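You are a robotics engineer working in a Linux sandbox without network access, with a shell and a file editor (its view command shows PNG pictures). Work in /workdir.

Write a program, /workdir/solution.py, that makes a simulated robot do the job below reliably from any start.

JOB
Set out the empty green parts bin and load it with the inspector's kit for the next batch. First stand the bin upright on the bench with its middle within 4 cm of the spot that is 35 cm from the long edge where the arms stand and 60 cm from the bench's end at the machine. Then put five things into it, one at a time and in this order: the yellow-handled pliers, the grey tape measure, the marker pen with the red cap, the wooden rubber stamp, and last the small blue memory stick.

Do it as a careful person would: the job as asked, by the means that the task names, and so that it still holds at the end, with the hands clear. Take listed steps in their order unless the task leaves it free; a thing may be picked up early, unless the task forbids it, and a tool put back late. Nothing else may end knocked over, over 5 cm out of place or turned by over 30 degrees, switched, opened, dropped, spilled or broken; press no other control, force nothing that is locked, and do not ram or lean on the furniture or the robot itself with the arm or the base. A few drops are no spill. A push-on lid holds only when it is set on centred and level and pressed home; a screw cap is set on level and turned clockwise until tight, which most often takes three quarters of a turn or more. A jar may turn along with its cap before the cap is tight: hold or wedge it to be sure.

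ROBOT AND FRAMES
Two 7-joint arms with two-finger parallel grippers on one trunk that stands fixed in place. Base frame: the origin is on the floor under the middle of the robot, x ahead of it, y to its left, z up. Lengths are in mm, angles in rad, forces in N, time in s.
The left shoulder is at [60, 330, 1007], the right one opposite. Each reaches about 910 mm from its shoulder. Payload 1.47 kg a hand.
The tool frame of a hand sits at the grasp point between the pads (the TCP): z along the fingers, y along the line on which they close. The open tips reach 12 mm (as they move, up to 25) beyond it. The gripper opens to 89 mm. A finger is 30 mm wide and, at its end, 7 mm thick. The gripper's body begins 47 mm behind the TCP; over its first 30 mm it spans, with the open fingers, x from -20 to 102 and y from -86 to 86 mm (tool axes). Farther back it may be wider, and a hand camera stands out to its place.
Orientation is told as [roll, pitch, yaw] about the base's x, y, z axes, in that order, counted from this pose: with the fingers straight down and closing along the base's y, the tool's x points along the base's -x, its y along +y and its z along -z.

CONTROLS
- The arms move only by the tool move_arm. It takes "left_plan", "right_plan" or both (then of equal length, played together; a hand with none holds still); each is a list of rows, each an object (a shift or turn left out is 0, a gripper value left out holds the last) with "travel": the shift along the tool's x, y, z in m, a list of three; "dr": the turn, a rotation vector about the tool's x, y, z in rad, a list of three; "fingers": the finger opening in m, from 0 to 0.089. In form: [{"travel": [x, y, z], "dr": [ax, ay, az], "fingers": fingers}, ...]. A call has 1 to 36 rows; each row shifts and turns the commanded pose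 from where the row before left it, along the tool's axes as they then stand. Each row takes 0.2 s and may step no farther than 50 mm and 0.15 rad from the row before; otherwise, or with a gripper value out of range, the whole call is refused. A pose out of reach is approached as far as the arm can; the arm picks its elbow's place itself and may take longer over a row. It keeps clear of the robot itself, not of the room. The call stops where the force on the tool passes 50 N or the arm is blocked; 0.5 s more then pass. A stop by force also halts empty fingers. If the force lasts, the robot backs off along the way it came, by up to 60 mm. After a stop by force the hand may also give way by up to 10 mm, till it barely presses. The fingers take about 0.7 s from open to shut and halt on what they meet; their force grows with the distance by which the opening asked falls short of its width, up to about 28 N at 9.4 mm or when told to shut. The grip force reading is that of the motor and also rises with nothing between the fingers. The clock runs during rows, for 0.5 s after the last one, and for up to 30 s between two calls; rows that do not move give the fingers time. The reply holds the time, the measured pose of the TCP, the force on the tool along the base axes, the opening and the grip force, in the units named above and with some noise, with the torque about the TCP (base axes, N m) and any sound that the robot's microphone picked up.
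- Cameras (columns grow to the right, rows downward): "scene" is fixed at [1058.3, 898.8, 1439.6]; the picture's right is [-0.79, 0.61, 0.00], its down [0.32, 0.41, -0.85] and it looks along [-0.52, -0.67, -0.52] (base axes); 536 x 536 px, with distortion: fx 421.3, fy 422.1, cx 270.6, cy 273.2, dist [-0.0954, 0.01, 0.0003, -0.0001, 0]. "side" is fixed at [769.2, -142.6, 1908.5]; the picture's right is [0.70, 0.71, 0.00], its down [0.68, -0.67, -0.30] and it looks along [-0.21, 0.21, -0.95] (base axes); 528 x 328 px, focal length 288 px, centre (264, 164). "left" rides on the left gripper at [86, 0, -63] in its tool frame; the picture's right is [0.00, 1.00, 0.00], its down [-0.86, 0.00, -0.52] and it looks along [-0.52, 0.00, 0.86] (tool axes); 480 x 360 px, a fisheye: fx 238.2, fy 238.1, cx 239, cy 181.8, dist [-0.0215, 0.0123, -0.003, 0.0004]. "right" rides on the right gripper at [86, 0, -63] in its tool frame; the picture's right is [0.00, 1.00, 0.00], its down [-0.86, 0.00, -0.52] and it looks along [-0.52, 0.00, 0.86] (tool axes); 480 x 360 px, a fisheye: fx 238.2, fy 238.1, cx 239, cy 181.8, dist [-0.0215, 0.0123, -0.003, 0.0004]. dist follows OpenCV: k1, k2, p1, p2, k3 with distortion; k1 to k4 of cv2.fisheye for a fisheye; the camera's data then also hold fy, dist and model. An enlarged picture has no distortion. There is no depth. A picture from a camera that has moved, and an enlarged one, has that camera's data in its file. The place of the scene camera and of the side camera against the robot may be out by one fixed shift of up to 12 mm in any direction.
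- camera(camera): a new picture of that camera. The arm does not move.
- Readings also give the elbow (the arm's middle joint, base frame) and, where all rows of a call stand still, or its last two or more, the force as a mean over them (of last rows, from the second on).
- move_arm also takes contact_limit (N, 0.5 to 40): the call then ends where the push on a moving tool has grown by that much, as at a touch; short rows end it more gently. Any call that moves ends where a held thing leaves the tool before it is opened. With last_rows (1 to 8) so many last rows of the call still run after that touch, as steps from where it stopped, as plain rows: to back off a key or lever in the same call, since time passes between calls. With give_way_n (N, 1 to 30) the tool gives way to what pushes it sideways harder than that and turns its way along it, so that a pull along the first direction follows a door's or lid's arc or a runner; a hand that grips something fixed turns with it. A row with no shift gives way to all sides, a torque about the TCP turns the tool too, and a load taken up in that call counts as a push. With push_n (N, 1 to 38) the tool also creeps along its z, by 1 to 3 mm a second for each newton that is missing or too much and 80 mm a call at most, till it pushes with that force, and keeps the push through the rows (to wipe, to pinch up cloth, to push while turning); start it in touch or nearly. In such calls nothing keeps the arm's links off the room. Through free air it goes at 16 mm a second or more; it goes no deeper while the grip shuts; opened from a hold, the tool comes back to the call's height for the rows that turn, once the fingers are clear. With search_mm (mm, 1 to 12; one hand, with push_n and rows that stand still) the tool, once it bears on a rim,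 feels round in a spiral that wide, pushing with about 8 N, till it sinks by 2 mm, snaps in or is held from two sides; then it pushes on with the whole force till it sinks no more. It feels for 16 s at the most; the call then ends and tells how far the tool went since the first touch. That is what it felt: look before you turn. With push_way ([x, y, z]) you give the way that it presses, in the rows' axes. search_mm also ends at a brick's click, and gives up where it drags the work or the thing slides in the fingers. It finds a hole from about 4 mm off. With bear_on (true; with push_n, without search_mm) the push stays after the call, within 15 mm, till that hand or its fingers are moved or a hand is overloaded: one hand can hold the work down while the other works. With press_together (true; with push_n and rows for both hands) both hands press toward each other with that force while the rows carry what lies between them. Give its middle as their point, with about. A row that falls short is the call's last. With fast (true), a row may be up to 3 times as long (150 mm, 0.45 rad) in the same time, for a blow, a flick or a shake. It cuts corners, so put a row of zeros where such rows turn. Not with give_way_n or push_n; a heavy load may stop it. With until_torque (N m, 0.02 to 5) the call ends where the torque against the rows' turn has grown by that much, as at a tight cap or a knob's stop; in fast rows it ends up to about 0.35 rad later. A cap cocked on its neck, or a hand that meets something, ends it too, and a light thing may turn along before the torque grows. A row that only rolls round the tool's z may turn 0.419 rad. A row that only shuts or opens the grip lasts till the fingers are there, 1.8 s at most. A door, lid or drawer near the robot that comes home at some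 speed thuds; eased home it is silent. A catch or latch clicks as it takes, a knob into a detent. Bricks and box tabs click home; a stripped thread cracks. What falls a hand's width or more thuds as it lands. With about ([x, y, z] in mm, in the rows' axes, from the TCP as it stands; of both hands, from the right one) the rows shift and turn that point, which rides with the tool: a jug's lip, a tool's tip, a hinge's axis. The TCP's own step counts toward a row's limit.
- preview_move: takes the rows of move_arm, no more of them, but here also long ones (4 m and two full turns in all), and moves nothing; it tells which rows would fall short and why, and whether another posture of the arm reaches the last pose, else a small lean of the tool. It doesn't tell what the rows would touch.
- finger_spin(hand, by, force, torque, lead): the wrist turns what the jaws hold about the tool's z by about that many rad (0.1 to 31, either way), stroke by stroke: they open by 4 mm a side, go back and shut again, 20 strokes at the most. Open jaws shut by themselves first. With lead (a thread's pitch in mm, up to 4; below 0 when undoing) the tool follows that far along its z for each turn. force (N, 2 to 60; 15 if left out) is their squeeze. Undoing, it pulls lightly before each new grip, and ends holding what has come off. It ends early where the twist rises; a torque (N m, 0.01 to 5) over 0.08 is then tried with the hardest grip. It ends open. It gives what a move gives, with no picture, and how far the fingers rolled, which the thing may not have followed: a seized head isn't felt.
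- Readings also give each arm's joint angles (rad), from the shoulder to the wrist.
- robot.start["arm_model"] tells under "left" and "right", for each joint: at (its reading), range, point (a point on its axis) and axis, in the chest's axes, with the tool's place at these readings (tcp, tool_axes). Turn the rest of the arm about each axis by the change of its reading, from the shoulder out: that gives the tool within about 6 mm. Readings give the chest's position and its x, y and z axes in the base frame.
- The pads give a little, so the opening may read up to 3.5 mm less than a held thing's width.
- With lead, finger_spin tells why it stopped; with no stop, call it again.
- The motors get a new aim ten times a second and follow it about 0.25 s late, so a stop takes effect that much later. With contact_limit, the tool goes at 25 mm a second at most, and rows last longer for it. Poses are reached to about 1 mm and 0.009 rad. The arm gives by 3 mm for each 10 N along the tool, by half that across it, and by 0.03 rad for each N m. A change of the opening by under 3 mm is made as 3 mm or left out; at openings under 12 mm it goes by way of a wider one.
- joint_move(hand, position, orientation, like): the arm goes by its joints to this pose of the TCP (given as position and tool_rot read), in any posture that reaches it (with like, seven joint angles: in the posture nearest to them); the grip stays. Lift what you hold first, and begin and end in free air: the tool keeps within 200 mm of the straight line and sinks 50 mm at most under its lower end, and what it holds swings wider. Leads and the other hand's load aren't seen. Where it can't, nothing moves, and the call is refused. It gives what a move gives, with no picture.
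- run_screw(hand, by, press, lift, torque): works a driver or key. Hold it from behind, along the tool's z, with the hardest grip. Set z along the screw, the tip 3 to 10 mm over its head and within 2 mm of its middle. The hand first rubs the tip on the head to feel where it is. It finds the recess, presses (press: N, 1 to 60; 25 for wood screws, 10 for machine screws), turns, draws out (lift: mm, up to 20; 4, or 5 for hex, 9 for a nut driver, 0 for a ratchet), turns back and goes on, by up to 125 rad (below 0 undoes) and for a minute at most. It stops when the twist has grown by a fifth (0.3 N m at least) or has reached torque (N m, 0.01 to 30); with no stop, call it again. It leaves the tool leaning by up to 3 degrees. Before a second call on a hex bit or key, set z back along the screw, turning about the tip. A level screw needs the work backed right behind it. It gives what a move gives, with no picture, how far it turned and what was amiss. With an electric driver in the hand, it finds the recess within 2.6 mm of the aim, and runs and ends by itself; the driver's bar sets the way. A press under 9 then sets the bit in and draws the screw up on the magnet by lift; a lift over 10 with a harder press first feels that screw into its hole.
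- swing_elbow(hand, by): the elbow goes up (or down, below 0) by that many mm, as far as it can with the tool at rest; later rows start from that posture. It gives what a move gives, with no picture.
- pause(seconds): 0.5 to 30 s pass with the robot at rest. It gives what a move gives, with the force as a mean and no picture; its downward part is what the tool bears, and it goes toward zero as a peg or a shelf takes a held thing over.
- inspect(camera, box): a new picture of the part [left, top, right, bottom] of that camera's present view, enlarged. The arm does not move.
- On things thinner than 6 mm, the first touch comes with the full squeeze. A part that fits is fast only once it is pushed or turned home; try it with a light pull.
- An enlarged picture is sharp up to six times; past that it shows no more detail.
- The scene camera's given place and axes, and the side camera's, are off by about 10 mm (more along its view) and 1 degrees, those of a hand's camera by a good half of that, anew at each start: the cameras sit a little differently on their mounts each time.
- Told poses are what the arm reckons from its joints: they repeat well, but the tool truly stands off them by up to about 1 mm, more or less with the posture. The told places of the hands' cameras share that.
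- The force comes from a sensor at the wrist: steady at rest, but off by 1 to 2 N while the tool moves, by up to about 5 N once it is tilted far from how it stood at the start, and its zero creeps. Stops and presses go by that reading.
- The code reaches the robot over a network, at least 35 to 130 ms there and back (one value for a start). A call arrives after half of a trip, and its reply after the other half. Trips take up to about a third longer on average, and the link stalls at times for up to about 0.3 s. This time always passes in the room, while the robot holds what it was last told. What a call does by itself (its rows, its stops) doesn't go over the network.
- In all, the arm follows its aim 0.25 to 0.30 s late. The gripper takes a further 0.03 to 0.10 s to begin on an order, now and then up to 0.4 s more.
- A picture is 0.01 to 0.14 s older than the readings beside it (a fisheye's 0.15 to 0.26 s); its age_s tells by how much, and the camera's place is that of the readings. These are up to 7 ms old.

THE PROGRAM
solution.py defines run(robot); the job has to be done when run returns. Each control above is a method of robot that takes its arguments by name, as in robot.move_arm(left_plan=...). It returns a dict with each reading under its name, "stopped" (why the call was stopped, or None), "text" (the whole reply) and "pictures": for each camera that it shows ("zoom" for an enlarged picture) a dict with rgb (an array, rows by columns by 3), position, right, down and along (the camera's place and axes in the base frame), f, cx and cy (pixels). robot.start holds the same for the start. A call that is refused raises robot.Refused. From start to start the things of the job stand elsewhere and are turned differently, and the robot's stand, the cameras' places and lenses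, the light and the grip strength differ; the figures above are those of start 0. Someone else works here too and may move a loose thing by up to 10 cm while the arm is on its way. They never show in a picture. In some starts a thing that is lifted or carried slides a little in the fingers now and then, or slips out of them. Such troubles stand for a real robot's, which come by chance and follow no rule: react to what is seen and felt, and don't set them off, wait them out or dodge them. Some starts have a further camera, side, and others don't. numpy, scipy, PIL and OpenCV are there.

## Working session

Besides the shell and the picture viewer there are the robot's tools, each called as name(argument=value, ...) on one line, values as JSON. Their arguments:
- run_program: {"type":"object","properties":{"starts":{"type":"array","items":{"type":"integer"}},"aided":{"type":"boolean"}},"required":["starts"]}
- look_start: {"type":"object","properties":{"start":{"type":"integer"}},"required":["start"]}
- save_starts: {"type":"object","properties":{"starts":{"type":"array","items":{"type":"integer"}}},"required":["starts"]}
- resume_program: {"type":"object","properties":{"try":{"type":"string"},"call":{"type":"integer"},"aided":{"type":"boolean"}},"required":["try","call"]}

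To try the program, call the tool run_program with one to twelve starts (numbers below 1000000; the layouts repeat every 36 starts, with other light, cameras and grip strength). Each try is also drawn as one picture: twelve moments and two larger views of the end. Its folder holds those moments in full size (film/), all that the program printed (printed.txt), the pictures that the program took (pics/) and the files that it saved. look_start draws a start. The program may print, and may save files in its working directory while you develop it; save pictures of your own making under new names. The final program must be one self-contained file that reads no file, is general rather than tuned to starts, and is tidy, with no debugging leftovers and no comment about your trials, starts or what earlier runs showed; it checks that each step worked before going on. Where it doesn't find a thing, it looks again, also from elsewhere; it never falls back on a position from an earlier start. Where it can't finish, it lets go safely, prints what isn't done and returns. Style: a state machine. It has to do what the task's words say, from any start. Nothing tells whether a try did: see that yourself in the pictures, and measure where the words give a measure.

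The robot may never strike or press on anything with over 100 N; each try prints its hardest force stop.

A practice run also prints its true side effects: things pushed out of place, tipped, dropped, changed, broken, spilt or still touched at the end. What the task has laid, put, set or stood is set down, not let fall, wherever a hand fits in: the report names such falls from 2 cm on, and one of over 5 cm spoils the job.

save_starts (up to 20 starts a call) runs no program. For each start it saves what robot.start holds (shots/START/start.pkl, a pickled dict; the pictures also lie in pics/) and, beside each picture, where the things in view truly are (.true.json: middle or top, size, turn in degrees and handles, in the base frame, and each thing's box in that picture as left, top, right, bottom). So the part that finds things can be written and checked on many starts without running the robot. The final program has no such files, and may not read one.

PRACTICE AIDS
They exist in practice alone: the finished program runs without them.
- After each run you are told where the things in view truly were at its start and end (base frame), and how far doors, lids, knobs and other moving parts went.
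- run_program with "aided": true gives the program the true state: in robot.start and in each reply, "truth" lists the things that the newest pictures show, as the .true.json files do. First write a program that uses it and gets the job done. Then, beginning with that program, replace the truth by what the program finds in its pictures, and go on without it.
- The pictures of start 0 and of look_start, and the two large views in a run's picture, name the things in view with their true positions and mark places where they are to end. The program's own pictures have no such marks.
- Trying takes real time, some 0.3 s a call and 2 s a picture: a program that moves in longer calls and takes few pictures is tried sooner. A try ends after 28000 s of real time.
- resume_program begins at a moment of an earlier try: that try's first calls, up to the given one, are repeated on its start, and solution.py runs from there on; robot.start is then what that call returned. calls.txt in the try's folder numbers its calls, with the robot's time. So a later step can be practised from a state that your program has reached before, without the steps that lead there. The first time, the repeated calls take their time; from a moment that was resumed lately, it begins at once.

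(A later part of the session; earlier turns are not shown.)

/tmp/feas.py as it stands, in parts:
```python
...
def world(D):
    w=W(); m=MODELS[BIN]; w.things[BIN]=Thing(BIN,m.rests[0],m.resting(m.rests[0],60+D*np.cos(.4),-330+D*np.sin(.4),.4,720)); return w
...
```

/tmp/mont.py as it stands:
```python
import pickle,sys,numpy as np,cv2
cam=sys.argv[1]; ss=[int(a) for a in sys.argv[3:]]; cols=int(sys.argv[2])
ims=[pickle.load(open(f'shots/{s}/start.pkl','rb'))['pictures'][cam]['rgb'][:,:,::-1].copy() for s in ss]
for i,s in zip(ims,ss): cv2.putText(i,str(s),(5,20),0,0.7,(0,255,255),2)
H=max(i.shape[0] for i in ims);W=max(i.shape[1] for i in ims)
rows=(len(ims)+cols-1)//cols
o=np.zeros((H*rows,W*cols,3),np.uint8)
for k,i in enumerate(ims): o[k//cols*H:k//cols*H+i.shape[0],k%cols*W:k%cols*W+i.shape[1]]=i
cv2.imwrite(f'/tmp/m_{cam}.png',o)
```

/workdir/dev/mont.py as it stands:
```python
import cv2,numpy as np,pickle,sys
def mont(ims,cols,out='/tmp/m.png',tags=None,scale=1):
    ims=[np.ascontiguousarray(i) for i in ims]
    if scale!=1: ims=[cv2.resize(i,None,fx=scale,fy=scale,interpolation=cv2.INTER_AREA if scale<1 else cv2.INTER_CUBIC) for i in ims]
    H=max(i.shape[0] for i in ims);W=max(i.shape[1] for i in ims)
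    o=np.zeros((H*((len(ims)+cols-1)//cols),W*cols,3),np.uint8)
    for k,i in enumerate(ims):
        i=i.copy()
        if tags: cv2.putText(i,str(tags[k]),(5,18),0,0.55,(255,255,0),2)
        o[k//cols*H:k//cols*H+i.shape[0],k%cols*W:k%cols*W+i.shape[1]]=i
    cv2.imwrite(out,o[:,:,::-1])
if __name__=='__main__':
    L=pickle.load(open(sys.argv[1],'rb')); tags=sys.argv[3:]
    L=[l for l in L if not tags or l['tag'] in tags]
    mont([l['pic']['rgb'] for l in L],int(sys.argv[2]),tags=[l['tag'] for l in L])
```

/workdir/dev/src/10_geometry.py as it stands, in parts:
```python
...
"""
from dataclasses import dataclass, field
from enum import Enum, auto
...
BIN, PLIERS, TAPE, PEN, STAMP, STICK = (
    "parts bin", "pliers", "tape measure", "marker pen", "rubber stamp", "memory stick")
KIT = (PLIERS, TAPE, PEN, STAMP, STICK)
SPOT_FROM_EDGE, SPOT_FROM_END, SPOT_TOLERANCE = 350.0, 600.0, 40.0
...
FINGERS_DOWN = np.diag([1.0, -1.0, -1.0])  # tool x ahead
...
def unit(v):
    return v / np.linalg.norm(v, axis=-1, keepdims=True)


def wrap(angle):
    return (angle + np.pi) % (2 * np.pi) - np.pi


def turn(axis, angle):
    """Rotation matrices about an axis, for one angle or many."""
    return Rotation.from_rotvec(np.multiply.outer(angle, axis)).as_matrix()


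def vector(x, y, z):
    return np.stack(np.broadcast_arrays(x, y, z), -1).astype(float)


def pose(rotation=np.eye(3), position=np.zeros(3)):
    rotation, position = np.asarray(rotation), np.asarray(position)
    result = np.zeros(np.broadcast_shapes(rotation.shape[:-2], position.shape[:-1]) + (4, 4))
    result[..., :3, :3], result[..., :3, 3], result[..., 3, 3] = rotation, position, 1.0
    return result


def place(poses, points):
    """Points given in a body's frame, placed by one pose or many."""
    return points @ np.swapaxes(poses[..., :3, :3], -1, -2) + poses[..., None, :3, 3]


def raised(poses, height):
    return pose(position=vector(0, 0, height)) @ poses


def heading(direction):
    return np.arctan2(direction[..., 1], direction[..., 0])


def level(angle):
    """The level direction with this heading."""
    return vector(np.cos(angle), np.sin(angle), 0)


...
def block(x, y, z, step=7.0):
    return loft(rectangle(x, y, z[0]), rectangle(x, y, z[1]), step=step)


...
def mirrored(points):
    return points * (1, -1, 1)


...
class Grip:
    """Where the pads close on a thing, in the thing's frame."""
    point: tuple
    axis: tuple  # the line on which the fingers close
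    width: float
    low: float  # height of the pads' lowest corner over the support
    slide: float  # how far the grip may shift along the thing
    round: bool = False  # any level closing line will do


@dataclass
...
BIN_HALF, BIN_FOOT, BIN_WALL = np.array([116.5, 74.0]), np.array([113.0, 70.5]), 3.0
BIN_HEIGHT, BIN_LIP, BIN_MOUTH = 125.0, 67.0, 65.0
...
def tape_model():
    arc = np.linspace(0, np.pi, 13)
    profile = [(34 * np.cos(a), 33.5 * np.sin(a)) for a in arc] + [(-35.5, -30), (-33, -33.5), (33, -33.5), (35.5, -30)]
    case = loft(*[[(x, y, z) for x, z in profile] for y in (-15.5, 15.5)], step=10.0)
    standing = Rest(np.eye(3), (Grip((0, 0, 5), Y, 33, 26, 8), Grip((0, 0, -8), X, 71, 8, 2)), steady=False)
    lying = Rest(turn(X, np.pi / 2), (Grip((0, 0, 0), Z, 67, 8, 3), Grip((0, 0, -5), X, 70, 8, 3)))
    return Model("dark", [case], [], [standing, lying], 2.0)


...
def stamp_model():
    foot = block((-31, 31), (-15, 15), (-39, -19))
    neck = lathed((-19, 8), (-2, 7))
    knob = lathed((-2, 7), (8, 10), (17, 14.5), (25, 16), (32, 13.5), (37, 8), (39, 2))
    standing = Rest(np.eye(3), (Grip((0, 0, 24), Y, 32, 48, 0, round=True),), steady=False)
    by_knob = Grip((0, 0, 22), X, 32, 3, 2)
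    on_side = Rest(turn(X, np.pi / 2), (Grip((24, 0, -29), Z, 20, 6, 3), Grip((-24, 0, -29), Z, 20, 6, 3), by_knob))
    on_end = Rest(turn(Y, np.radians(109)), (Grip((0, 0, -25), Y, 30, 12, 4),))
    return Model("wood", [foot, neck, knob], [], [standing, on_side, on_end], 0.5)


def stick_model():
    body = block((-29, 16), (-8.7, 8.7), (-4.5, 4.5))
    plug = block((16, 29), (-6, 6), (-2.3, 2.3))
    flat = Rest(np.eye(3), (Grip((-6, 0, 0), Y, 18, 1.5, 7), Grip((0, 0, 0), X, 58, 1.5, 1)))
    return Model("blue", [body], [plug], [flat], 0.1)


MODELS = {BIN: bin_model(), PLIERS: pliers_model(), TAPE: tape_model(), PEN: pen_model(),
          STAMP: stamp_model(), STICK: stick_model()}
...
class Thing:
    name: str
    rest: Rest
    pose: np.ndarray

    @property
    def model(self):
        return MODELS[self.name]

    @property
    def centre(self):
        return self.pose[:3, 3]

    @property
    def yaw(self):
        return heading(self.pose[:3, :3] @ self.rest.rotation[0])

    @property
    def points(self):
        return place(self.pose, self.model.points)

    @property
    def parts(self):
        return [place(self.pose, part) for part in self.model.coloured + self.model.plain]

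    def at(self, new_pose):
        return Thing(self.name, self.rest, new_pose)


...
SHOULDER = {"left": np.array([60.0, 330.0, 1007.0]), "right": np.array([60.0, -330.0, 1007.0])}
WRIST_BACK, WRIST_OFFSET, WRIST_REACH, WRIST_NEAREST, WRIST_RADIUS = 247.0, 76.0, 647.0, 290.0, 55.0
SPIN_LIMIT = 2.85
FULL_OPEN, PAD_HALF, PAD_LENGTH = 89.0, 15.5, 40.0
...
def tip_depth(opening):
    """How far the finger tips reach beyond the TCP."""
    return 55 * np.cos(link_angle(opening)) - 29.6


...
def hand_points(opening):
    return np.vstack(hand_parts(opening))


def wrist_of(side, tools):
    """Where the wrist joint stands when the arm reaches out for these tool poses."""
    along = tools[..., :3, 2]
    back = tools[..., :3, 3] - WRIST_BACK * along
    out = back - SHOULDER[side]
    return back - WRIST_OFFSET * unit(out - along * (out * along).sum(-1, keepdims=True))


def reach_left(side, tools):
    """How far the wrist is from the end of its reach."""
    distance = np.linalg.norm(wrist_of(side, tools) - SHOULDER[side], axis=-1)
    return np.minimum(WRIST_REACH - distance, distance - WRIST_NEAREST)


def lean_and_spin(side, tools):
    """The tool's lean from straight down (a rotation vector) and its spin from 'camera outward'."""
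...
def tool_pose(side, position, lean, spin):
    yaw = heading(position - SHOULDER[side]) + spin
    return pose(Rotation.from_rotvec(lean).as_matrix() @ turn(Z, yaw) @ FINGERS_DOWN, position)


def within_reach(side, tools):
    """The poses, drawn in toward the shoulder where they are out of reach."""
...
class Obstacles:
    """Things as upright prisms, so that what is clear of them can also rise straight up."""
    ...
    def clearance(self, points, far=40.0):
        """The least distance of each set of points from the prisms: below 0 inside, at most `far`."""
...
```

```bash
cd /workdir; python - <<'E'
import re
p='dev/src/10_geometry.py'; s=open(p).read()
s=s.replace("(Grip((0, 0, 5), Y, 33, 26, 8), Grip((0, 0, -8), X, 71, 8, 2))","(Grip((0, 0, 5), Y, 32, 38, 12), Grip((0, 0, -8), X, 71, 10, 2))")
s=s.replace("Grip((0, 0, 24), Y, 32, 48, 0, round=True)","Grip((0, 0, 24), Y, 32, 51, 0, round=True)")
open(p,'w').write(s)
E
cat > dev/src/30_planner.py <<'E'
# ---------------------------------------------------------------- planning

BARRED = 100.0  # a cost from here on means that it can't be done
APPROACH_GAP, RELEASE_GAP = 22.0, 6.0  # opening beyond a thing's width
HOVER = 100.0


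@dataclass(frozen=True)
class Seat:
    """How a thing is held and where it goes in the bin, so that the hand and the whole kit fit in."""
    facings: tuple
    slide: float
    tilt: float
    where: tuple  # x, y, askew, pitch, roll, lift in the bin
    leeway: tuple


SEATS = {
    PLIERS: Seat((0,), 0, 0.65, (1, 30, 0.03, 0.22, 0.44, 0), (20, 8, 0.2, 0.1, 0.1, 0)),
    TAPE: Seat((0, np.pi), -10, 0.66, (-10, -27, -0.63, 0, 0, 0), (25, 15, 0.4, 0.02, 0.02, 0)),
    PEN: Seat((0, np.pi), -19, 0.45, (-36, 27, -0.33, 0.23, 0.4, 14), (25, 15, 0.4, 0.2, 0.2, 14)),
    STAMP: Seat((1.16, 4.3), 0, 0.71, (-81, -23, -0.39, 0, 0, 0), (15, 15, 0.4, 0.03, 0.03, 0)),
    STICK: Seat((0, np.pi), -3, 0.70, (-57, 28, 0.87, 0.28, -0.12, 14), (25, 20, 0.5, 0.3, 0.3, 14)),
}
WHOLE_BIN = [(-95, 60), (-55, 55), (-1.3, 1.3), (-0.3, 0.45), (-0.45, 0.45), (0, 45)]


@dataclass
class Carry:
    """One pick and put."""
    thing: Thing
    side: str
    grip: Grip
    hold: np.ndarray  # the thing's pose in the tool frame
    end: np.ndarray  # the thing's pose when it is let go
    cost: float
    final: bool  # False for a rest on the way

    @property
    def pick(self):
        return self.thing.pose @ np.linalg.inv(self.hold)

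    @property
    def put(self):
        return self.end @ np.linalg.inv(self.hold)


def cheapest(carries):
    return min((carry for carry in carries if carry and carry.cost < BARRED), key=lambda carry: carry.cost, default=None)


def shortfall(value, least, ample):
    """The cost of a margin: none when ample, barred when under the least."""
    short = np.maximum((ample - value) / (ample - least), 0)
    return np.where(short > 1, BARRED + 10 * short, 4 * short ** 2)


def minimise(cost, bounds, rounds=12, count=80):
    """A repeatable search that samples ever closer round its best samples."""
    random = np.random.default_rng(0)
    low, high = np.array(bounds, float).T
    samples = np.vstack([(low + high) / 2, random.uniform(low, high, (4 * count, len(low)))])
    values = cost(*samples.T)
    for _ in range(rounds):
        best = np.argsort(values)[:12]
        samples, values = samples[best], values[best]
        spread = 0.6 * samples.std(0) + 0.015 * (high - low)
        fresh = samples[random.integers(len(best), size=count)] + random.normal(size=(count, len(low))) * spread
        fresh = np.clip(fresh, low, high)
        samples, values = np.vstack([samples, fresh]), np.concatenate([values, cost(*fresh.T)])
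    return samples[values.argmin()], values.min()


def approach_opening(grip):
    return min(grip.width + APPROACH_GAP, FULL_OPEN)


def release_opening(grip):
    return grip.width + RELEASE_GAP


def holds(model, rest, grip, facing, slide, tilt):
    """A resting thing's pose in the tool frame, for a hand with this facing that leans by `tilt` along it."""
    resting = model.resting(rest, 0, 0, 0, 0)
    top = place(resting, model.points)[:, 2].max()
    facing = facing + heading(rest.rotation @ np.array(grip.axis)) + np.pi / 2
    rotation = turn(Z, facing) @ FINGERS_DOWN @ turn(Y, tilt)
    sine, cosine = np.sin(tilt)[..., None], np.cos(tilt)[..., None]
    tip_height = grip.low + PAD_HALF * np.abs(sine)
    across, back = (a.ravel() for a in np.meshgrid(np.linspace(-1, 1, 17) * PAD_HALF, np.linspace(0, PAD_LENGTH, 21)))
    touching = tip_height + across * sine + back * cosine < top
    lead = ((across * cosine - back * sine) * touching).sum(-1) / touching.sum(-1)
    point = place(resting, np.array([grip.point], float))[0] * (1, 1, 0)
    tip = point + level(facing) * (slide - lead)[..., None] + Z * tip_height
    return np.linalg.inv(pose(rotation, tip - tip_depth(grip.width) * rotation[..., 2])) @ resting


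class Planner:
    """Chooses carries for one thing among the others as they now stand."""

    def __init__(self, world, thing):
        self.world, self.thing, self.model, self.bench = world, thing, thing.model, world.bench
        self.others = world.obstacles(without=thing.name)
        self.upright = self.model.rests[0]

    def next_carry(self):
        """The carry to the goal, or else one to a rest from which that can be made."""
        arrivals = self.arrivals()
        direct = cheapest(self.direct(arrival) for arrival in arrivals)
        if direct and direct.cost < self.comfortable(arrivals):
            return direct
        by_rest = self.to_rest(arrivals)
        return direct if direct and not (by_rest and by_rest.cost < direct.cost) else by_rest

    @staticmethod
    def comfortable(arrivals):
        return min(arrival.cost for arrival in arrivals) + 8

    # ---- costs

    def arm_cost(self, side, tools):
        lean, spin = lean_and_spin(side, tools)
        reach = np.minimum(reach_left(side, tools), reach_left(side, raised(tools, HOVER)) + 4)
        wrist = wrist_of(side, tools)
        forearm = wrist[..., None, :] + unit(SHOULDER[side] - wrist)[..., None, :] * np.arange(0, 200, 40)[:, None]
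        room = np.minimum(self.others.clearance(forearm, 100.0), wrist[..., 2] - self.bench.top) - WRIST_RADIUS
        return (shortfall(reach, 0, 12) + shortfall(SPIN_LIMIT - np.abs(spin), 0, 1.3) + shortfall(room, 5, 30)
                + 0.8 * (lean ** 2).sum(-1))

    def bench_cost(self, side, grip, hold, poses, others=None):
        """The cost of taking or leaving the thing at these poses on the bench."""
        tools = poses @ np.linalg.inv(hold)
        points = hand_points(approach_opening(grip))
        hand = place(tools, points)
        over_bench = hand[..., 2] - self.bench.top
        return (self.arm_cost(side, tools) + shortfall((others or self.others).clearance(hand), 3, 16)
                + shortfall(over_bench[..., points[:, 2] < -35].min(-1), 4, 14) + shortfall(over_bench.min(-1), -1, 0))

    def grip_cost(self, grip, hold, slide):
        """The cost of a hold as such: off the grip's middle, or with the hand too near the thing."""
        resting = self.model.resting(self.thing.rest, 0, 0, 0, 0)
        hand = place(resting @ np.linalg.inv(hold), hand_points(approach_opening(grip)))
        own = Obstacles(self.thing.at(resting).solid)
        return shortfall(own.clearance(hand), 1, 5) + 1.5 * (slide / max(grip.slide, 1)) ** 2 + grip.risk

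    def choices(self, rest, sides=tuple(SHOULDER)):
        """Each arm, grip and facing, with the bounds of facing, slide and tilt."""
        for side, grip, facing in product(sides, rest.grips, (0, np.pi)):
            swivel = np.pi / 2 if grip.round else 0
            yield side, grip, [(facing - swivel, facing + swivel), (-grip.slide, grip.slide), (-0.9, 1.1)]

    def arms_near(self):
        return [side for side in SHOULDER if np.linalg.norm(self.thing.centre - SHOULDER[side]) < 1020]

    # ---- carries

    def arrivals(self):
        """The ways to set the thing down at its goal, leaving aside how it gets into the hand."""
        if self.thing.name == BIN:
            found = [self.to_spot(*choice, with_pick=False) for choice in self.choices(self.upright)]
        else:
            seat, grip = SEATS[self.thing.name], self.upright.grips[0]
            found = [self.to_seat(grip, holds(self.model, self.upright, grip, facing, seat.slide, seat.tilt))
                     for facing in seat.facings]
        return [carry for carry in found if carry.cost < BARRED] or [min(found, key=lambda carry: carry.cost)]

    def direct(self, arrival):
        """The arrival as a whole carry from where the thing is."""
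        if self.thing.rest is not self.upright:
            return None
        cost = arrival.cost + self.bench_cost(arrival.side, arrival.grip, arrival.hold, self.thing.pose)
        return replace(arrival, cost=float(cost))

    def to_spot(self, side, grip, bounds, with_pick):
        end = self.world.bin_target().pose

        def cost(facing, slide, tilt):
            hold = holds(self.model, self.upright, grip, facing, slide, tilt)
            total = self.bench_cost(side, grip, hold, end) + self.grip_cost(grip, hold, slide)
            return total + self.bench_cost(side, grip, hold, self.thing.pose) if with_pick else total

        best, value = minimise(cost, bounds, rounds=4, count=30)
        return Carry(self.thing, side, grip, holds(self.model, self.upright, grip, *best), end, value, True)

    def seat_poses(self, grip, hold, x, y, askew, pitch, roll, lift):
        """The thing in the bin, lowered till it or the hand is `lift` over the floor, and its gap from there."""
        bin_ = self.world.things[BIN]
        facing = heading(self.upright.rotation @ hold[0, :3])
        rotation = turn(Z, bin_.yaw + askew) @ turn(Y, pitch) @ turn(X, roll) @ turn(Z, -facing) @ self.upright.rotation
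        poses = pose(rotation, vector(x, y, 0) @ bin_.pose[:3, :3].T + bin_.centre)
        lowest = place(poses, self.model.points)[..., 2].min(-1)
        tips = place(poses @ np.linalg.inv(hold), hand_points(release_opening(grip)))[..., 2].min(-1)
        return raised(poses, self.bench.top + BIN_WALL + lift - np.minimum(lowest, tips)), np.maximum(lowest - tips, 0)

    def to_seat(self, grip, hold, shunned=()):
        """The best place in the bin for the thing in this hold, away from the places that are shunned."""
        side, seat, bin_ = self.world.loader, SEATS[self.thing.name], self.world.things[BIN]
        walls, contents = Obstacles(banked_walls(bin_)), self.world.obstacles(without=(self.thing.name, BIN))
        stands = not self.upright.steady
        nominal, leeway = np.array(seat.where), np.array(seat.leeway)

        def cost(*where):
            pitch, roll, lift = where[3:]
            poses, gap = self.seat_poses(grip, hold, *where)
            tools = poses @ np.linalg.inv(hold)
            hand, load = place(tools, hand_points(release_opening(grip))), place(poses, self.model.points)
            inside = (BIN_FOOT - BIN_WALL - np.abs(place(np.linalg.inv(bin_.pose), load)[..., :2])).min((-1, -2))
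            total = (self.arm_cost(side, tools) + shortfall(walls.clearance(hand), 0, 9) + shortfall(inside, 1, 8)
                     + shortfall(contents.clearance(hand), *((0, 10) if stands else (-3, 3)))
                     + shortfall(contents.clearance(load), *((0, 9) if stands else (-3, 1)))
                     + shortfall(-gap, -14, -3) + lift * (0.8 if stands else 0.1)
                     + (pitch ** 2 + roll ** 2) * (100 if stands else 4)
                     + np.hypot(where[0] - nominal[0], 2 * (where[1] - nominal[1])) / 15)
            for end in shunned:
                total += 20 * np.exp(-((poses - end)[..., :2, 3] ** 2).sum(-1) / 15 ** 2)
            return total

        best, value = minimise(cost, list(zip(nominal - leeway, nominal + leeway)))
        if value > 25:
            best, value = min((best, value), minimise(cost, WHOLE_BIN, 16, 200), key=lambda found: found[1])
        return Carry(self.thing, side, grip, hold, self.seat_poses(grip, hold, *best)[0], value, True)

    def to_rest(self, arrivals):
        """The best carry to a free place on the bench, from which one of the arrivals can follow."""
        planned = self.world.obstacles(without=self.thing.name, with_target=self.thing.name != BIN)
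        (near, far), (first, last) = self.bench.rest_zone
        found = []
        for side, grip, bounds in self.choices(self.thing.rest, self.arms_near()):
            def pick_cost(facing, slide, tilt):
                hold = holds(self.model, self.thing.rest, grip, facing, slide, tilt)
                return self.bench_cost(side, grip, hold, self.thing.pose) + self.grip_cost(grip, hold, slide)

            def cost(facing, slide, tilt, x, y, yaw):
                hold = holds(self.model, self.thing.rest, grip, facing, slide, tilt)
                poses = self.model.resting(self.upright, x, y, yaw, self.bench.top)
                load = place(poses, self.model.points)
                onward = np.min([arrival.cost + self.bench_cost(arrival.side, arrival.grip, arrival.hold, poses, planned)
                                 for arrival in arrivals], 0)
                return (pick_cost(facing, slide, tilt) + self.bench_cost(side, grip, hold, poses)
                        + shortfall(planned.clearance(load, 70.0), 15, 65) + shortfall(self.bench.room(load), 15, 45)
                        + np.minimum(onward, 40 + onward / 20) + np.hypot(x - self.thing.centre[0], y - self.thing.centre[1]) / 200)

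            if minimise(pick_cost, bounds, rounds=3, count=25)[1] < BARRED:
                best, value = minimise(cost, bounds + [(near, far), (first, last), (-np.pi, np.pi)])
                found.append(Carry(self.thing, side, grip, holds(self.model, self.thing.rest, grip, *best[:3]),
                                   self.model.resting(self.upright, *best[3:], self.bench.top), value, False))
        return cheapest(found)


def banked_walls(bin_):
    """The bin's walls, the side walls made thick to the outside so that a search is led inward."""
    bank = block((-BIN_HALF[0], BIN_HALF[0]), (BIN_HALF[1] - BIN_WALL, 300), (0, BIN_HEIGHT / 2), 300.0)
    return bin_.solid + [place(bin_.pose, bank), place(bin_.pose, mirrored(bank))]


def route(side, start, end, points, obstacles, floor, margin=22.0):
    """Tool poses from start to end: straight up, across as low as the points stay clear, straight down."""
    ends = np.stack([start, end])
    lean, spin = lean_and_spin(side, ends)
    offset = ends[:, :3, 3] - SHOULDER[side]
    stations = np.column_stack([np.hypot(offset[:, 0], offset[:, 1]), heading(offset), offset[:, 2], spin, lean])
    span = np.diff(stations, axis=0)[0]
    count = int(max(np.linalg.norm(offset[1] - offset[0]) / 30, abs(span[3]) / 0.11, np.linalg.norm(span[4:]) / 0.11)) + 2
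    stations = np.linspace(*stations, count)
    position = SHOULDER[side] + stations[:, :1] * level(stations[:, 1]) + stations[:, 2:3] * Z
    across = tool_pose(side, position, stations[:, 4:], stations[:, 3])
    lowest = place(across, points)[..., 2].min(-1)
    for height in floor + np.arange(margin, 260, 15):
        path = within_reach(side, raised(across, np.maximum(height - lowest, 0)))
        gaps = obstacles.clearance(place(path, points), margin)
        if gaps.min() >= margin:
            break
    return list(path)
E
python - <<'E'
p='/workdir/dev/src/10_geometry.py'; s=open(p).read()
s=s.replace("from dataclasses import dataclass, field","from dataclasses import dataclass, field, replace")
s=s.replace("""    round: bool = False  # any level closing line will do
""","""    round: bool = False  # any level closing line will do
    risk: float = 0.0  # the cost of choosing it
""")
s=s.replace("""    def at(self, new_pose):""","""    @property
    def solid(self):
        \"\"\"The parts that a hand must keep clear of: all but the bin's floor.\"\"\"
        return self.parts[:-1] if self.name == BIN else self.parts

    def at(self, new_pose):""")
s=s.replace("Grip((0, 0, -8), X, 71, 10, 2))","Grip((0, 0, -8), X, 71, 10, 2, risk=3))")
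s=s.replace("Grip((0, 0, 0), X, 58, 1.5, 1))","Grip((0, 0, 0), X, 58, 1.5, 1, risk=3))")
open(p,'w').write(s)
E
cat > dev/src/25_world.py <<'E'
# ---------------------------------------------------------------- what is known of the bench

COMFORTABLE_BIN, FARTHEST_BIN = 832.0, 850.0  # from the loading arm's shoulder
SPOT_LEEWAY = 28.0  # how much of the spot's tolerance may be spent on bringing the bin into reach


@dataclass
class Bench:
    top: float
    corner: np.ndarray  # where the arms' edge meets the machine's end
    yaw: float

    def to_base(self, from_edge, from_end):
        return self.corner + turn(Z, self.yaw) @ vector(from_edge, from_end, 0)

    @property
    def spot(self):
        return self.to_base(SPOT_FROM_EDGE, SPOT_FROM_END)

    @property
    def rest_zone(self):
        """The bounds in x and y of the strip along the arms' edge where things may be rested."""
        return list(zip(self.to_base(40, 150)[:2], self.to_base(330, 900)[:2]))

    def room(self, points):
        """How far each set of points keeps from the bench's edges."""
        return ((points - self.corner) @ turn(Z, self.yaw))[..., :2].min((-1, -2))

    @property
    def machine(self):
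        return place(pose(turn(Z, self.yaw), self.corner), block((-600, 1200), (-500, 0), (0, 1200), 2000.0))


class World:
    """The bench and the things as last seen."""

    def __init__(self):
        self.bench = None
        self.things = {}
        self.loader = None

    def choose_loader(self):
        """The arm that loads the bin: one that reaches well into it, and then the one nearer to the kit."""
        def cost(side):
            too_far = max(self.distance(side, self.bench.spot) - SPOT_LEEWAY - FARTHEST_BIN, 0)
            return 200 * too_far + sum(self.distance(side, thing.centre) for thing in self.things.values())

        self.loader = min(SHOULDER, key=cost)

    @staticmethod
    def distance(side, point):
        return np.linalg.norm((point - SHOULDER[side])[:2])

    def bin_target(self):
        """The bin on its spot, with its low front to the loading arm."""
        yaw = heading(self.bench.spot - SHOULDER[self.loader])
        nearer = np.clip(self.distance(self.loader, self.bench.spot) - COMFORTABLE_BIN, 0, SPOT_LEEWAY)
        x, y, _ = self.bench.spot - nearer * level(yaw)
        model = MODELS[BIN]
        return Thing(BIN, model.rests[0], model.resting(model.rests[0], x, y, yaw, self.bench.top))

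    def obstacles(self, without=(), with_target=False):
        without = (without,) if isinstance(without, str) else without
        things = [thing for name, thing in self.things.items() if name not in without]
        if with_target:
            things.append(self.bin_target())
        return Obstacles([part for thing in things for part in thing.solid] + [self.bench.machine])
E
cat > dev/truth.py <<'E'
def truth_thing(t,top=720.):
    m=MODELS[t['name']]; yaw=np.radians(t['yaw']+(90 if t['name']==BIN else 0))
    return Thing(t['name'],m.rests[0],m.resting(m.rests[0],t['centre'][0],t['centre'][1],yaw,top))
def truth_bench(t):
    return Bench(720.,np.array([t['top'][0]-160-350,t['top'][1]-85-600,720.]),0.)
def truth_world(n):
    import json,glob
    w=World()
    for f in sorted(glob.glob(f'/workdir/shots/{n}/pics/*.true.json')):
        for t in json.load(open(f))['things']:
            if t['name']=='robot bench': w.bench=truth_bench(t)
            elif t['name'] in MODELS: w.things[t['name']]=truth_thing(t)
    w.choose_loader(); return w
E
cat > dev/simplan.py <<'E'
import sys,time
for f in('src/10_geometry','src/25_world','src/30_planner','truth'): exec(open(f'/workdir/dev/{f}.py').read())
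def desc(c):
    if c is None: return 'NONE'
    l,s=lean_and_spin(c.side,np.stack([c.pick,c.put]))
    return f"{'>' if c.final else '~'}{c.side[0]}{c.grip.width:.0f} c{c.cost:.0f}"+('' if c.final else f" @{np.round(c.end[:2,3]).astype(int)}")
def settle(c):
    t=c.thing; m=t.model; yaw=heading(c.end[:3,0]); 
    low=place(c.end,m.points)[:,2].min()
    return Thing(t.name,m.rests[0],m.resting(m.rests[0],*c.end[:2,3],yaw,low))
for n in map(int,sys.argv[1:]):
    w=truth_world(n); t0=time.time(); out=[f'{n} {w.loader} n={len(w.things)}']
    if len(w.things)<6: print(n,'missing',set(MODELS)-set(w.things))
    tgt=Obstacles(w.bin_target().parts)
    for k in KIT:
        if k in w.things and tgt.clearance(w.things[k].points,100.)<30:
            P=Planner(w,w.things[k]); real=w.things[BIN]; w.things[BIN]=w.bin_target(); arr=Planner(w,w.things[k]).arrivals(); w.things[BIN]=real
            c=P.to_rest(arr); out.append('|blk '+k[:4]+' '+desc(c))
            if c: w.things[k]=settle(c)
    for k in (BIN,)+KIT:
        if k not in w.things: continue
        out.append('|'+k[:4])
        for i in range(4):
            c=Planner(w,w.things[k]).next_carry(); out.append(desc(c))
            if c is None:
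                if k==BIN: w.things[k]=w.bin_target()
                else: del w.things[k]
                break
            w.things[k]=settle(c)
            if c.final: break
    print(*out,f'{time.time()-t0:.0f}s',flush=True)
E
export OMP_NUM_THREADS=1; (timeout 550 python dev/simplan.py $(seq 0 2 35) > /tmp/p0.txt 2>&1 &  timeout 550 python dev/simplan.py $(seq 1 2 35) > /tmp/p1.txt 2>&1; wait); cat /tmp/p0.txt /tmp/p1.txt | sort -n
```

```text
0 right n=6 |blk memo ~r18 c2 @[ 730 -198] |part >l3 c0 |plie >r25 c2 |tape >r32 c2 |mark >r17 c3 |rubb >r32 c1 |memo >r18 c5 4s
1 right n=6 |blk memo ~r18 c5 @[ 644 -290] |part ~l3 c1 @[803  69] >r3 c1 |plie >r25 c2 |tape ~r71 c10 @[ 681 -157] >r32 c2 |mark >r17 c3 |rubb >r32 c1 |memo >r18 c4 6s
2 left n=6 |blk plie ~r25 c2 @[619  41] |part >l3 c1 |plie >l25 c2 |tape ~r32 c3 @[614 -40] >l32 c1 |mark ~r17 c3 @[ 668 -236] >l17 c3 |rubb >l32 c1 |memo >l18 c4 6s
3 right n=6 |part >l3 c1 |plie ~l25 c4 @[620 161] >r25 c2 |tape >r32 c2 |mark >r17 c3 |rubb >r32 c1 |memo >r18 c5 3s
4 right n=6 |part >r3 c1 |plie >r25 c2 |tape >r32 c1 |mark >r17 c3 |rubb >r32 c1 |memo >r18 c4 1s
5 right n=6 |part >l3 c1 |plie >r25 c2 |tape >r32 c1 |mark >r17 c3 |rubb >r32 c1 |memo >r18 c4 1s
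6 right n=6 |blk plie ~l25 c2 @[583 -97] |part >l3 c0 |plie >r25 c2 |tape >r32 c1 |mark >r17 c3 |rubb >r32 c1 |memo >r18 c5 3s
7 right n=6 |part >l3 c0 |plie >r25 c2 |tape >r32 c1 |mark >r17 c3 |rubb >r32 c1 |memo >r18 c5 1s
8 right n=6 |blk rubb ~l32 c1 @[595  99] |blk memo ~r18 c3 @[ 702 -149] |part ~l3 c0 @[749 264] >l3 c0 |plie >r25 c2 |tape ~r71 c4 @[ 818 -229] >r32 c1 |mark >r17 c3 |rubb >r32 c1 |memo >r18 c4 7s
9 right n=6 |part ~l3 c1 @[764 262] >l3 c0 |plie >r25 c2 |tape >r32 c1 |mark >r17 c3 |rubb >r32 c1 |memo >r18 c5 3s
10 right n=6 |blk memo ~r18 c2 @[ 722 -188] |part >l3 c0 |plie >r25 c2 |tape >r32 c1 |mark >r17 c3 |rubb >r32 c1 |memo >r18 c5 4s
11 right n=6 |part >l3 c0 |plie >r25 c2 |tape >r32 c1 |mark >r17 c3 |rubb >r32 c1 |memo >r18 c5 1s
12 right n=6 |part >l3 c1 |plie >r25 c2 |tape >r32 c3 |mark >r17 c3 |rubb >r32 c1 |memo >r18 c4 1s
13 right n=6 |part ~l3 c1 @[782 205] >l3 c1 |plie >r25 c3 |tape >r32 c1 |mark >r17 c3 |rubb >r32 c1 |memo >r18 c4 3s
14 left n=6 |part >l3 c1 |plie ~r25 c2 @[590   2] >l25 c2 |tape NONE |mark >l17 c3 |rubb >l32 c1 |memo >l18 c4 3s
15 right n=6 |blk plie ~r25 c2 @[ 598 -100] |part >l3 c1 |plie >r25 c2 |tape ~r71 c5 @[ 820 -205] >r32 c1 |mark >r17 c3 |rubb >r32 c1 |memo >r18 c5 4s
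16 right n=6 |blk memo ~r18 c2 @[ 671 -170] |part ~l3 c0 @[763 241] >l3 c0 |plie >r25 c2 |tape >r32 c1 |mark >r17 c3 |rubb >r32 c1 |memo >r18 c5 6s
17 right n=6 |blk plie ~l25 c2 @[591 -35] |part >l3 c1 |plie >r25 c2 |tape ~r71 c4 @[ 801 -217] >r32 c1 |mark >r17 c3 |rubb >r32 c1 |memo >r18 c6 4s
18 right n=6 |part ~l3 c1 @[799 250] >l3 c1 |plie >r25 c2 |tape >r32 c1 |mark >r17 c3 |rubb >r32 c1 |memo >r18 c4 2s
19 left n=6 |part ~l3 c1 @[805 223] >l3 c1 |plie ~r25 c2 @[623 -56] >l25 c2 |tape ~r32 c3 @[673 -88] >l32 c2 |mark ~r17 c3 @[ 626 -275] >l17 c3 |rubb >l32 c1 |memo ~r18 c4 @[ 724 -149] >l18 c4 10s
20 right n=6 |part ~l3 c0 @[772 259] >l3 c0 |plie >r25 c2 |tape ~r71 c4 @[ 820 -282] >r32 c1 |mark >r17 c3 |rubb >r32 c1 |memo >r18 c5 3s
21 right n=6 |part ~l3 c1 @[795 179] >l3 c0 |plie >r25 c5 |tape ~r71 c5 @[ 820 -288] >r32 c1 |mark >r17 c3 |rubb >r32 c1 |memo ~r18 c5 @[ 744 -201] >r18 c5 6s
22 right n=6 |part >l3 c0 |plie >r25 c2 |tape >r32 c1 |mark >r17 c3 |rubb ~l32 c1 @[612 111] >r32 c1 |memo >r18 c5 3s
23 right n=6 |part ~l3 c1 @[789 100] >r3 c1 |plie >r25 c2 |tape ~r32 c5 @[ 798 -263] >r32 c1 |mark >r17 c3 |rubb >r32 c1 |memo >r18 c4 3s
24 right n=6 |blk memo ~r18 c3 @[ 687 -209] |part ~l3 c1 @[820 219] >l3 c0 |plie >r25 c2 |tape >r32 c1 |mark >r17 c3 |rubb >r32 c1 |memo >r18 c5 5s
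25 right n=6 |blk plie ~l25 c3 @[ 628 -135] |part >l3 c0 |plie >r25 c2 |tape ~r71 c5 @[ 820 -238] >r32 c1 |mark >r17 c3 |rubb >r32 c1 |memo ~r18 c8 @[ 820 -140] >r18 c5 5s
26 right n=6 |part ~l3 c0 @[798 216] >l3 c0 |plie ~l25 c2 @[ 590 -107] >r25 c2 |tape ~r71 c5 @[ 816 -237] >r32 c1 |mark >r17 c3 |rubb >r32 c1 |memo >r18 c5 5s
27 right n=6 |blk tape ~r32 c2 @[ 788 -148] |blk memo ~r18 c2 @[655 -78] |part >l3 c0 |plie >r25 c2 |tape >r32 c1 |mark >r17 c3 |rubb >r32 c1 |memo >r18 c4 8s
28 left n=6 |part ~l3 c1 @[815 304] >l3 c1 |plie ~r25 c2 @[609  23] >l25 c2 |tape ~r32 c3 @[ 669 -179] >l32 c1 |mark ~r17 c3 @[ 654 -252] >l17 c3 |rubb >l32 c1 |memo >l18 c4 8s
29 right n=6 |blk plie ~r25 c2 @[ 639 -109] |part ~l3 c2 @[789 164] >l3 c0 |plie >r25 c2 |tape >r32 c1 |mark >r17 c3 |rubb >r32 c1 |memo ~r18 c7 @[ 774 -196] >r18 c5 7s
30 right n=6 |part ~l3 c1 @[764 141] >l3 c0 |plie ~l25 c2 @[ 569 -142] >r25 c2 |tape >r32 c1 |mark >r17 c3 |rubb >r32 c1 |memo >r18 c5 6s
31 right n=6 |blk plie ~l25 c2 @[601 -52] |part >l3 c1 |plie >r25 c2 |tape >r32 c1 |mark >r17 c3 |rubb >r32 c1 |memo >r18 c4 3s
32 right n=6 |part ~l3 c1 @[804 300] >l3 c0 |plie ~l25 c2 @[580 -86] >r25 c2 |tape ~r71 c5 @[ 820 -230] >r32 c1 |mark >r17 c3 |rubb >r32 c1 |memo >r18 c5 5s
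33 right n=6 |part ~l3 c2 @[789  96] >r3 c1 |plie >r25 c2 |tape >r32 c1 |mark >r17 c3 |rubb >r32 c1 |memo >r18 c4 3s
34 right n=6 |part NONE |plie >r25 c2 |tape NONE |mark >r17 c3 |rubb >r32 c1 |memo >r18 c4 2s
35 left n=6 |part >l3 c1 |plie ~r25 c2 @[586  25] >l25 c2 |tape ~r32 c1 @[ 755 -169] >l32 c1 |mark ~r17 c3 @[ 631 -211] >l17 c3 |rubb >l32 c1 |memo >l18 c4 8s
```

```bash
cd /workdir; cat > /tmp/lay.py <<'E'
for f in('src/10_geometry','src/25_world','src/30_planner','truth'): exec(open(f'/workdir/dev/{f}.py').read())
for n in range(36):
    w=truth_world(n)
    print(n,w.bench.spot[:2],w.loader[0],' '.join(f"{k[:4]}({t.centre[0]:.0f},{t.centre[1]:.0f},{np.degrees(t.yaw):.0f})" for k,t in sorted(w.things.items())), 'tapeD %.0f rel %.0f'%(w.distance('right',w.things[TAPE].centre),np.degrees(wrap(2*(w.things[TAPE].yaw-heading(w.things[TAPE].centre-SHOULDER['right'])))/2)))
E
python /tmp/lay.py
```

```text
0 [840.   0.] r mark(640,-344,-75) memo(714,-165,75) part(788,313,90) plie(607,-163,-129) rubb(559,62,48) tape(879,-241,-36) tapeD 824 rel -42
1 [890. -50.] r mark(736,-307,-99) memo(774,-204,-12) part(820,72,87) plie(593,-132,126) rubb(591,17,-26) tape(899,-256,67) tapeD 842 rel 62
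2 [840.  50.] l mark(679,-244,-34) memo(700,-100,180) part(788,332,-92) plie(661,41,71) rubb(552,194,-152) tape(786,-144,79) tapeD 749 rel 65
3 [890. -50.] r mark(685,-379,-47) memo(710,-230,-176) part(806,182,15) plie(635,-141,-3) rubb(637,-12,-157) tape(857,-311,-131) tapeD 797 rel 48
4 [840. -50.] r mark(654,-376,27) memo(691,-221,-133) part(764,53,82) plie(560,-149,152) rubb(571,39,163) tape(803,-318,6) tapeD 743 rel 5
5 [840. -50.] r mark(596,-295,8) memo(640,-225,-95) part(750,235,0) plie(534,-174,-104) rubb(569,-12,-160) tape(834,-244,65) tapeD 779 rel 59
6 [840.   0.] r mark(591,-298,7) memo(674,-200,-81) part(750,285,0) plie(660,25,-113) rubb(531,59,-73) tape(838,-218,-137) tapeD 786 rel 35
7 [840.   0.] r mark(640,-338,145) memo(785,-187,37) part(770,169,21) plie(562,-131,-65) rubb(544,61,107) tape(808,-285,118) tapeD 749 rel -65
8 [840.  50.] r mark(648,-292,91) memo(762,-119,122) part(751,264,-91) plie(535,-60,-96) rubb(625,74,118) tape(823,-231,106) tapeD 769 rel -81
9 [840.   0.] r mark(629,-306,155) memo(692,-190,-128) part(766,262,-169) plie(535,-80,-122) rubb(545,112,-26) tape(769,-269,3) tapeD 712 rel -2
10 [840.   0.] r mark(667,-344,-54) memo(740,-165,-66) part(780,291,-4) plie(571,-101,-57) rubb(582,93,-133) tape(841,-237,18) tapeD 787 rel 11
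11 [840.   0.] r mark(600,-325,61) memo(708,-220,-83) part(764,121,44) plie(563,-140,97) rubb(544,65,-45) tape(823,-262,157) tapeD 766 rel -28
12 [840. -50.] r mark(630,-305,122) memo(743,-210,-173) part(750,235,0) plie(632,-131,93) rubb(561,23,133) tape(809,-237,78) tapeD 755 rel 71
13 [840. -50.] r mark(625,-403,-64) memo(688,-227,-149) part(783,205,-110) plie(599,-149,76) rubb(561,54,78) tape(761,-351,-126) tapeD 701 rel 56
14 [840.  50.] l mark(653,-199,144) memo(776,-103,-27) part(796,373,91) plie(577,-29,36) rubb(633,149,-177) tape(908,-160,50) tapeD 865 rel 39
15 [840.   0.] r mark(676,-300,150) memo(707,-162,24) part(764,275,93) plie(680,21,-91) rubb(539,62,85) tape(854,-209,-69) tapeD 803 rel -78
16 [840.   0.] r mark(679,-388,83) memo(700,-150,-180) part(763,241,-80) plie(560,-64,-166) rubb(532,53,56) tape(789,-257,-150) tapeD 733 rel 24
17 [840.   0.] r mark(656,-250,46) memo(680,-140,123) part(803,253,90) plie(653,-3,-92) rubb(555,135,172) tape(800,-213,99) tapeD 749 rel -90
18 [840. -50.] r mark(637,-246,179) memo(700,-200,180) part(807,270,-98) plie(574,-99,-147) rubb(568,13,74) tape(789,-222,-140) tapeD 737 rel 32
19 [890.  50.] l mark(635,-305,-122) memo(739,-159,-171) part(827,209,103) plie(592,-43,91) rubb(587,124,-172) tape(843,-216,-43) tapeD 791 rel -51
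20 [840.  50.] r mark(643,-308,-24) memo(719,-136,-97) part(774,263,169) plie(562,-58,-144) rubb(574,92,44) tape(829,-276,107) tapeD 771 rel -77
21 [840.   0.] r mark(675,-310,79) memo(752,-191,124) part(797,180,172) plie(562,-113,-145) rubb(591,97,155) tape(823,-250,-75) tapeD 767 rel -81
22 [840.  50.] r mark(643,-348,51) memo(758,-132,-159) part(750,335,0) plie(538,-39,111) rubb(626,112,-150) tape(820,-238,-22) tapeD 766 rel -29
23 [840. -50.] r mark(660,-385,-89) memo(700,-200,180) part(842,102,101) plie(613,-163,-97) rubb(545,-84,86) tape(805,-225,-8) tapeD 752 rel -16
24 [840.  50.] r mark(723,-297,61) memo(757,-112,-21) part(855,216,-5) plie(584,-88,-47) rubb(616,105,-74) tape(902,-173,179) tapeD 857 rel -12
25 [840.  50.] r mark(624,-264,-53) memo(823,-127,-177) part(805,224,0) plie(609,-3,180) rubb(563,93,-61) tape(865,-234,102) tapeD 811 rel -85
26 [840.   0.] r mark(665,-352,94) memo(708,-173,-168) part(801,217,-78) plie(600,-53,-19) rubb(560,54,12) tape(837,-220,89) tapeD 785 rel 81
27 [840.  50.] r mark(598,-239,93) memo(681,-61,-12) part(750,335,0) plie(537,-39,-99) rubb(556,141,125) tape(784,-118,-131) tapeD 754 rel 33
28 [840.  50.] l mark(660,-266,-4) memo(746,-107,155) part(827,302,-96) plie(607,76,19) rubb(582,183,19) tape(828,-160,139) tapeD 787 rel -53
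29 [840.   0.] r mark(658,-387,-147) memo(774,-180,-38) part(904,171,-179) plie(651,-100,71) rubb(523,27,-110) tape(874,-237,160) tapeD 819 rel -27
30 [840.   0.] r mark(623,-351,-180) memo(673,-200,-51) part(763,143,-175) plie(555,-100,50) rubb(535,54,150) tape(808,-308,64) tapeD 748 rel 62
31 [840. -50.] r mark(655,-358,92) memo(726,-212,55) part(784,188,1) plie(600,-16,144) rubb(596,104,161) tape(828,-260,-13) tapeD 771 rel -18
32 [840.   0.] r mark(627,-333,-146) memo(684,-197,-14) part(806,303,-96) plie(570,-77,48) rubb(531,68,-85) tape(873,-237,-94) tapeD 818 rel 79
33 [840. -50.] r mark(711,-378,-142) memo(758,-242,6) part(820,110,84) plie(564,-218,-122) rubb(548,-54,89) tape(842,-296,153) tapeD 783 rel -29
34 [840.  50.] r mark(611,-318,-132) memo(671,-122,83) part(887,176,-115) plie(566,-99,-98) rubb(579,51,-175) tape(791,-148,-90) tapeD 753 rel 76
35 [840.  50.] l mark(629,-212,78) memo(668,-27,20) part(791,344,87) plie(521,-13,-87) rubb(610,203,-179) tape(755,-190,-115) tapeD 709 rel 54
```

```bash
cd /workdir; python dev/mont.py runs/004_start0/log.pkl 3 bz0 bz1 bz2 bz3 bz4 b0; python - <<'E'
import pickle
for r in ('003','004','005'):
    L=pickle.load(open(f'/workdir/runs/{r}_start0/log.pkl','rb')); print(r,[l['tag'] for l in L])
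E
```

```text
003 ['items', 'l1', 'l2', 'l2z', 'r1', 'r1z', 'r2', 'r3']
004 ['bg', 'h89_0', 'h89_90', 'f89', 'fz89', 'h40_0', 'h40_90', 'f40', 'fz40', 'h20_0', 'h20_45', 'h20_90', 'h20_135', 'h20_-45', 'h20_-90', 'h20_-135', 'f20', 'fz20', 'h0_0', 'h0_90', 'f0', 'fz0', 'b0', 'bz0', 'b1', 'bz1', 'b2', 'bz2', 'b3', 'bz3', 'b4', 'bz4']
005 ['pliers_top', 'pliers_obl', 'pliers_sc', 'marker pen_top', 'marker pen_obl', 'marker pen_sc', 'memory stick_top', 'memory stick_obl', 'memory stick_sc', 'rubber stamp_top', 'rubber stamp_obl', 'rubber stamp_sc', 'tape measure_top', 'tape measure_obl', 'tape measure_sc', 'edge', 'edgez']
```

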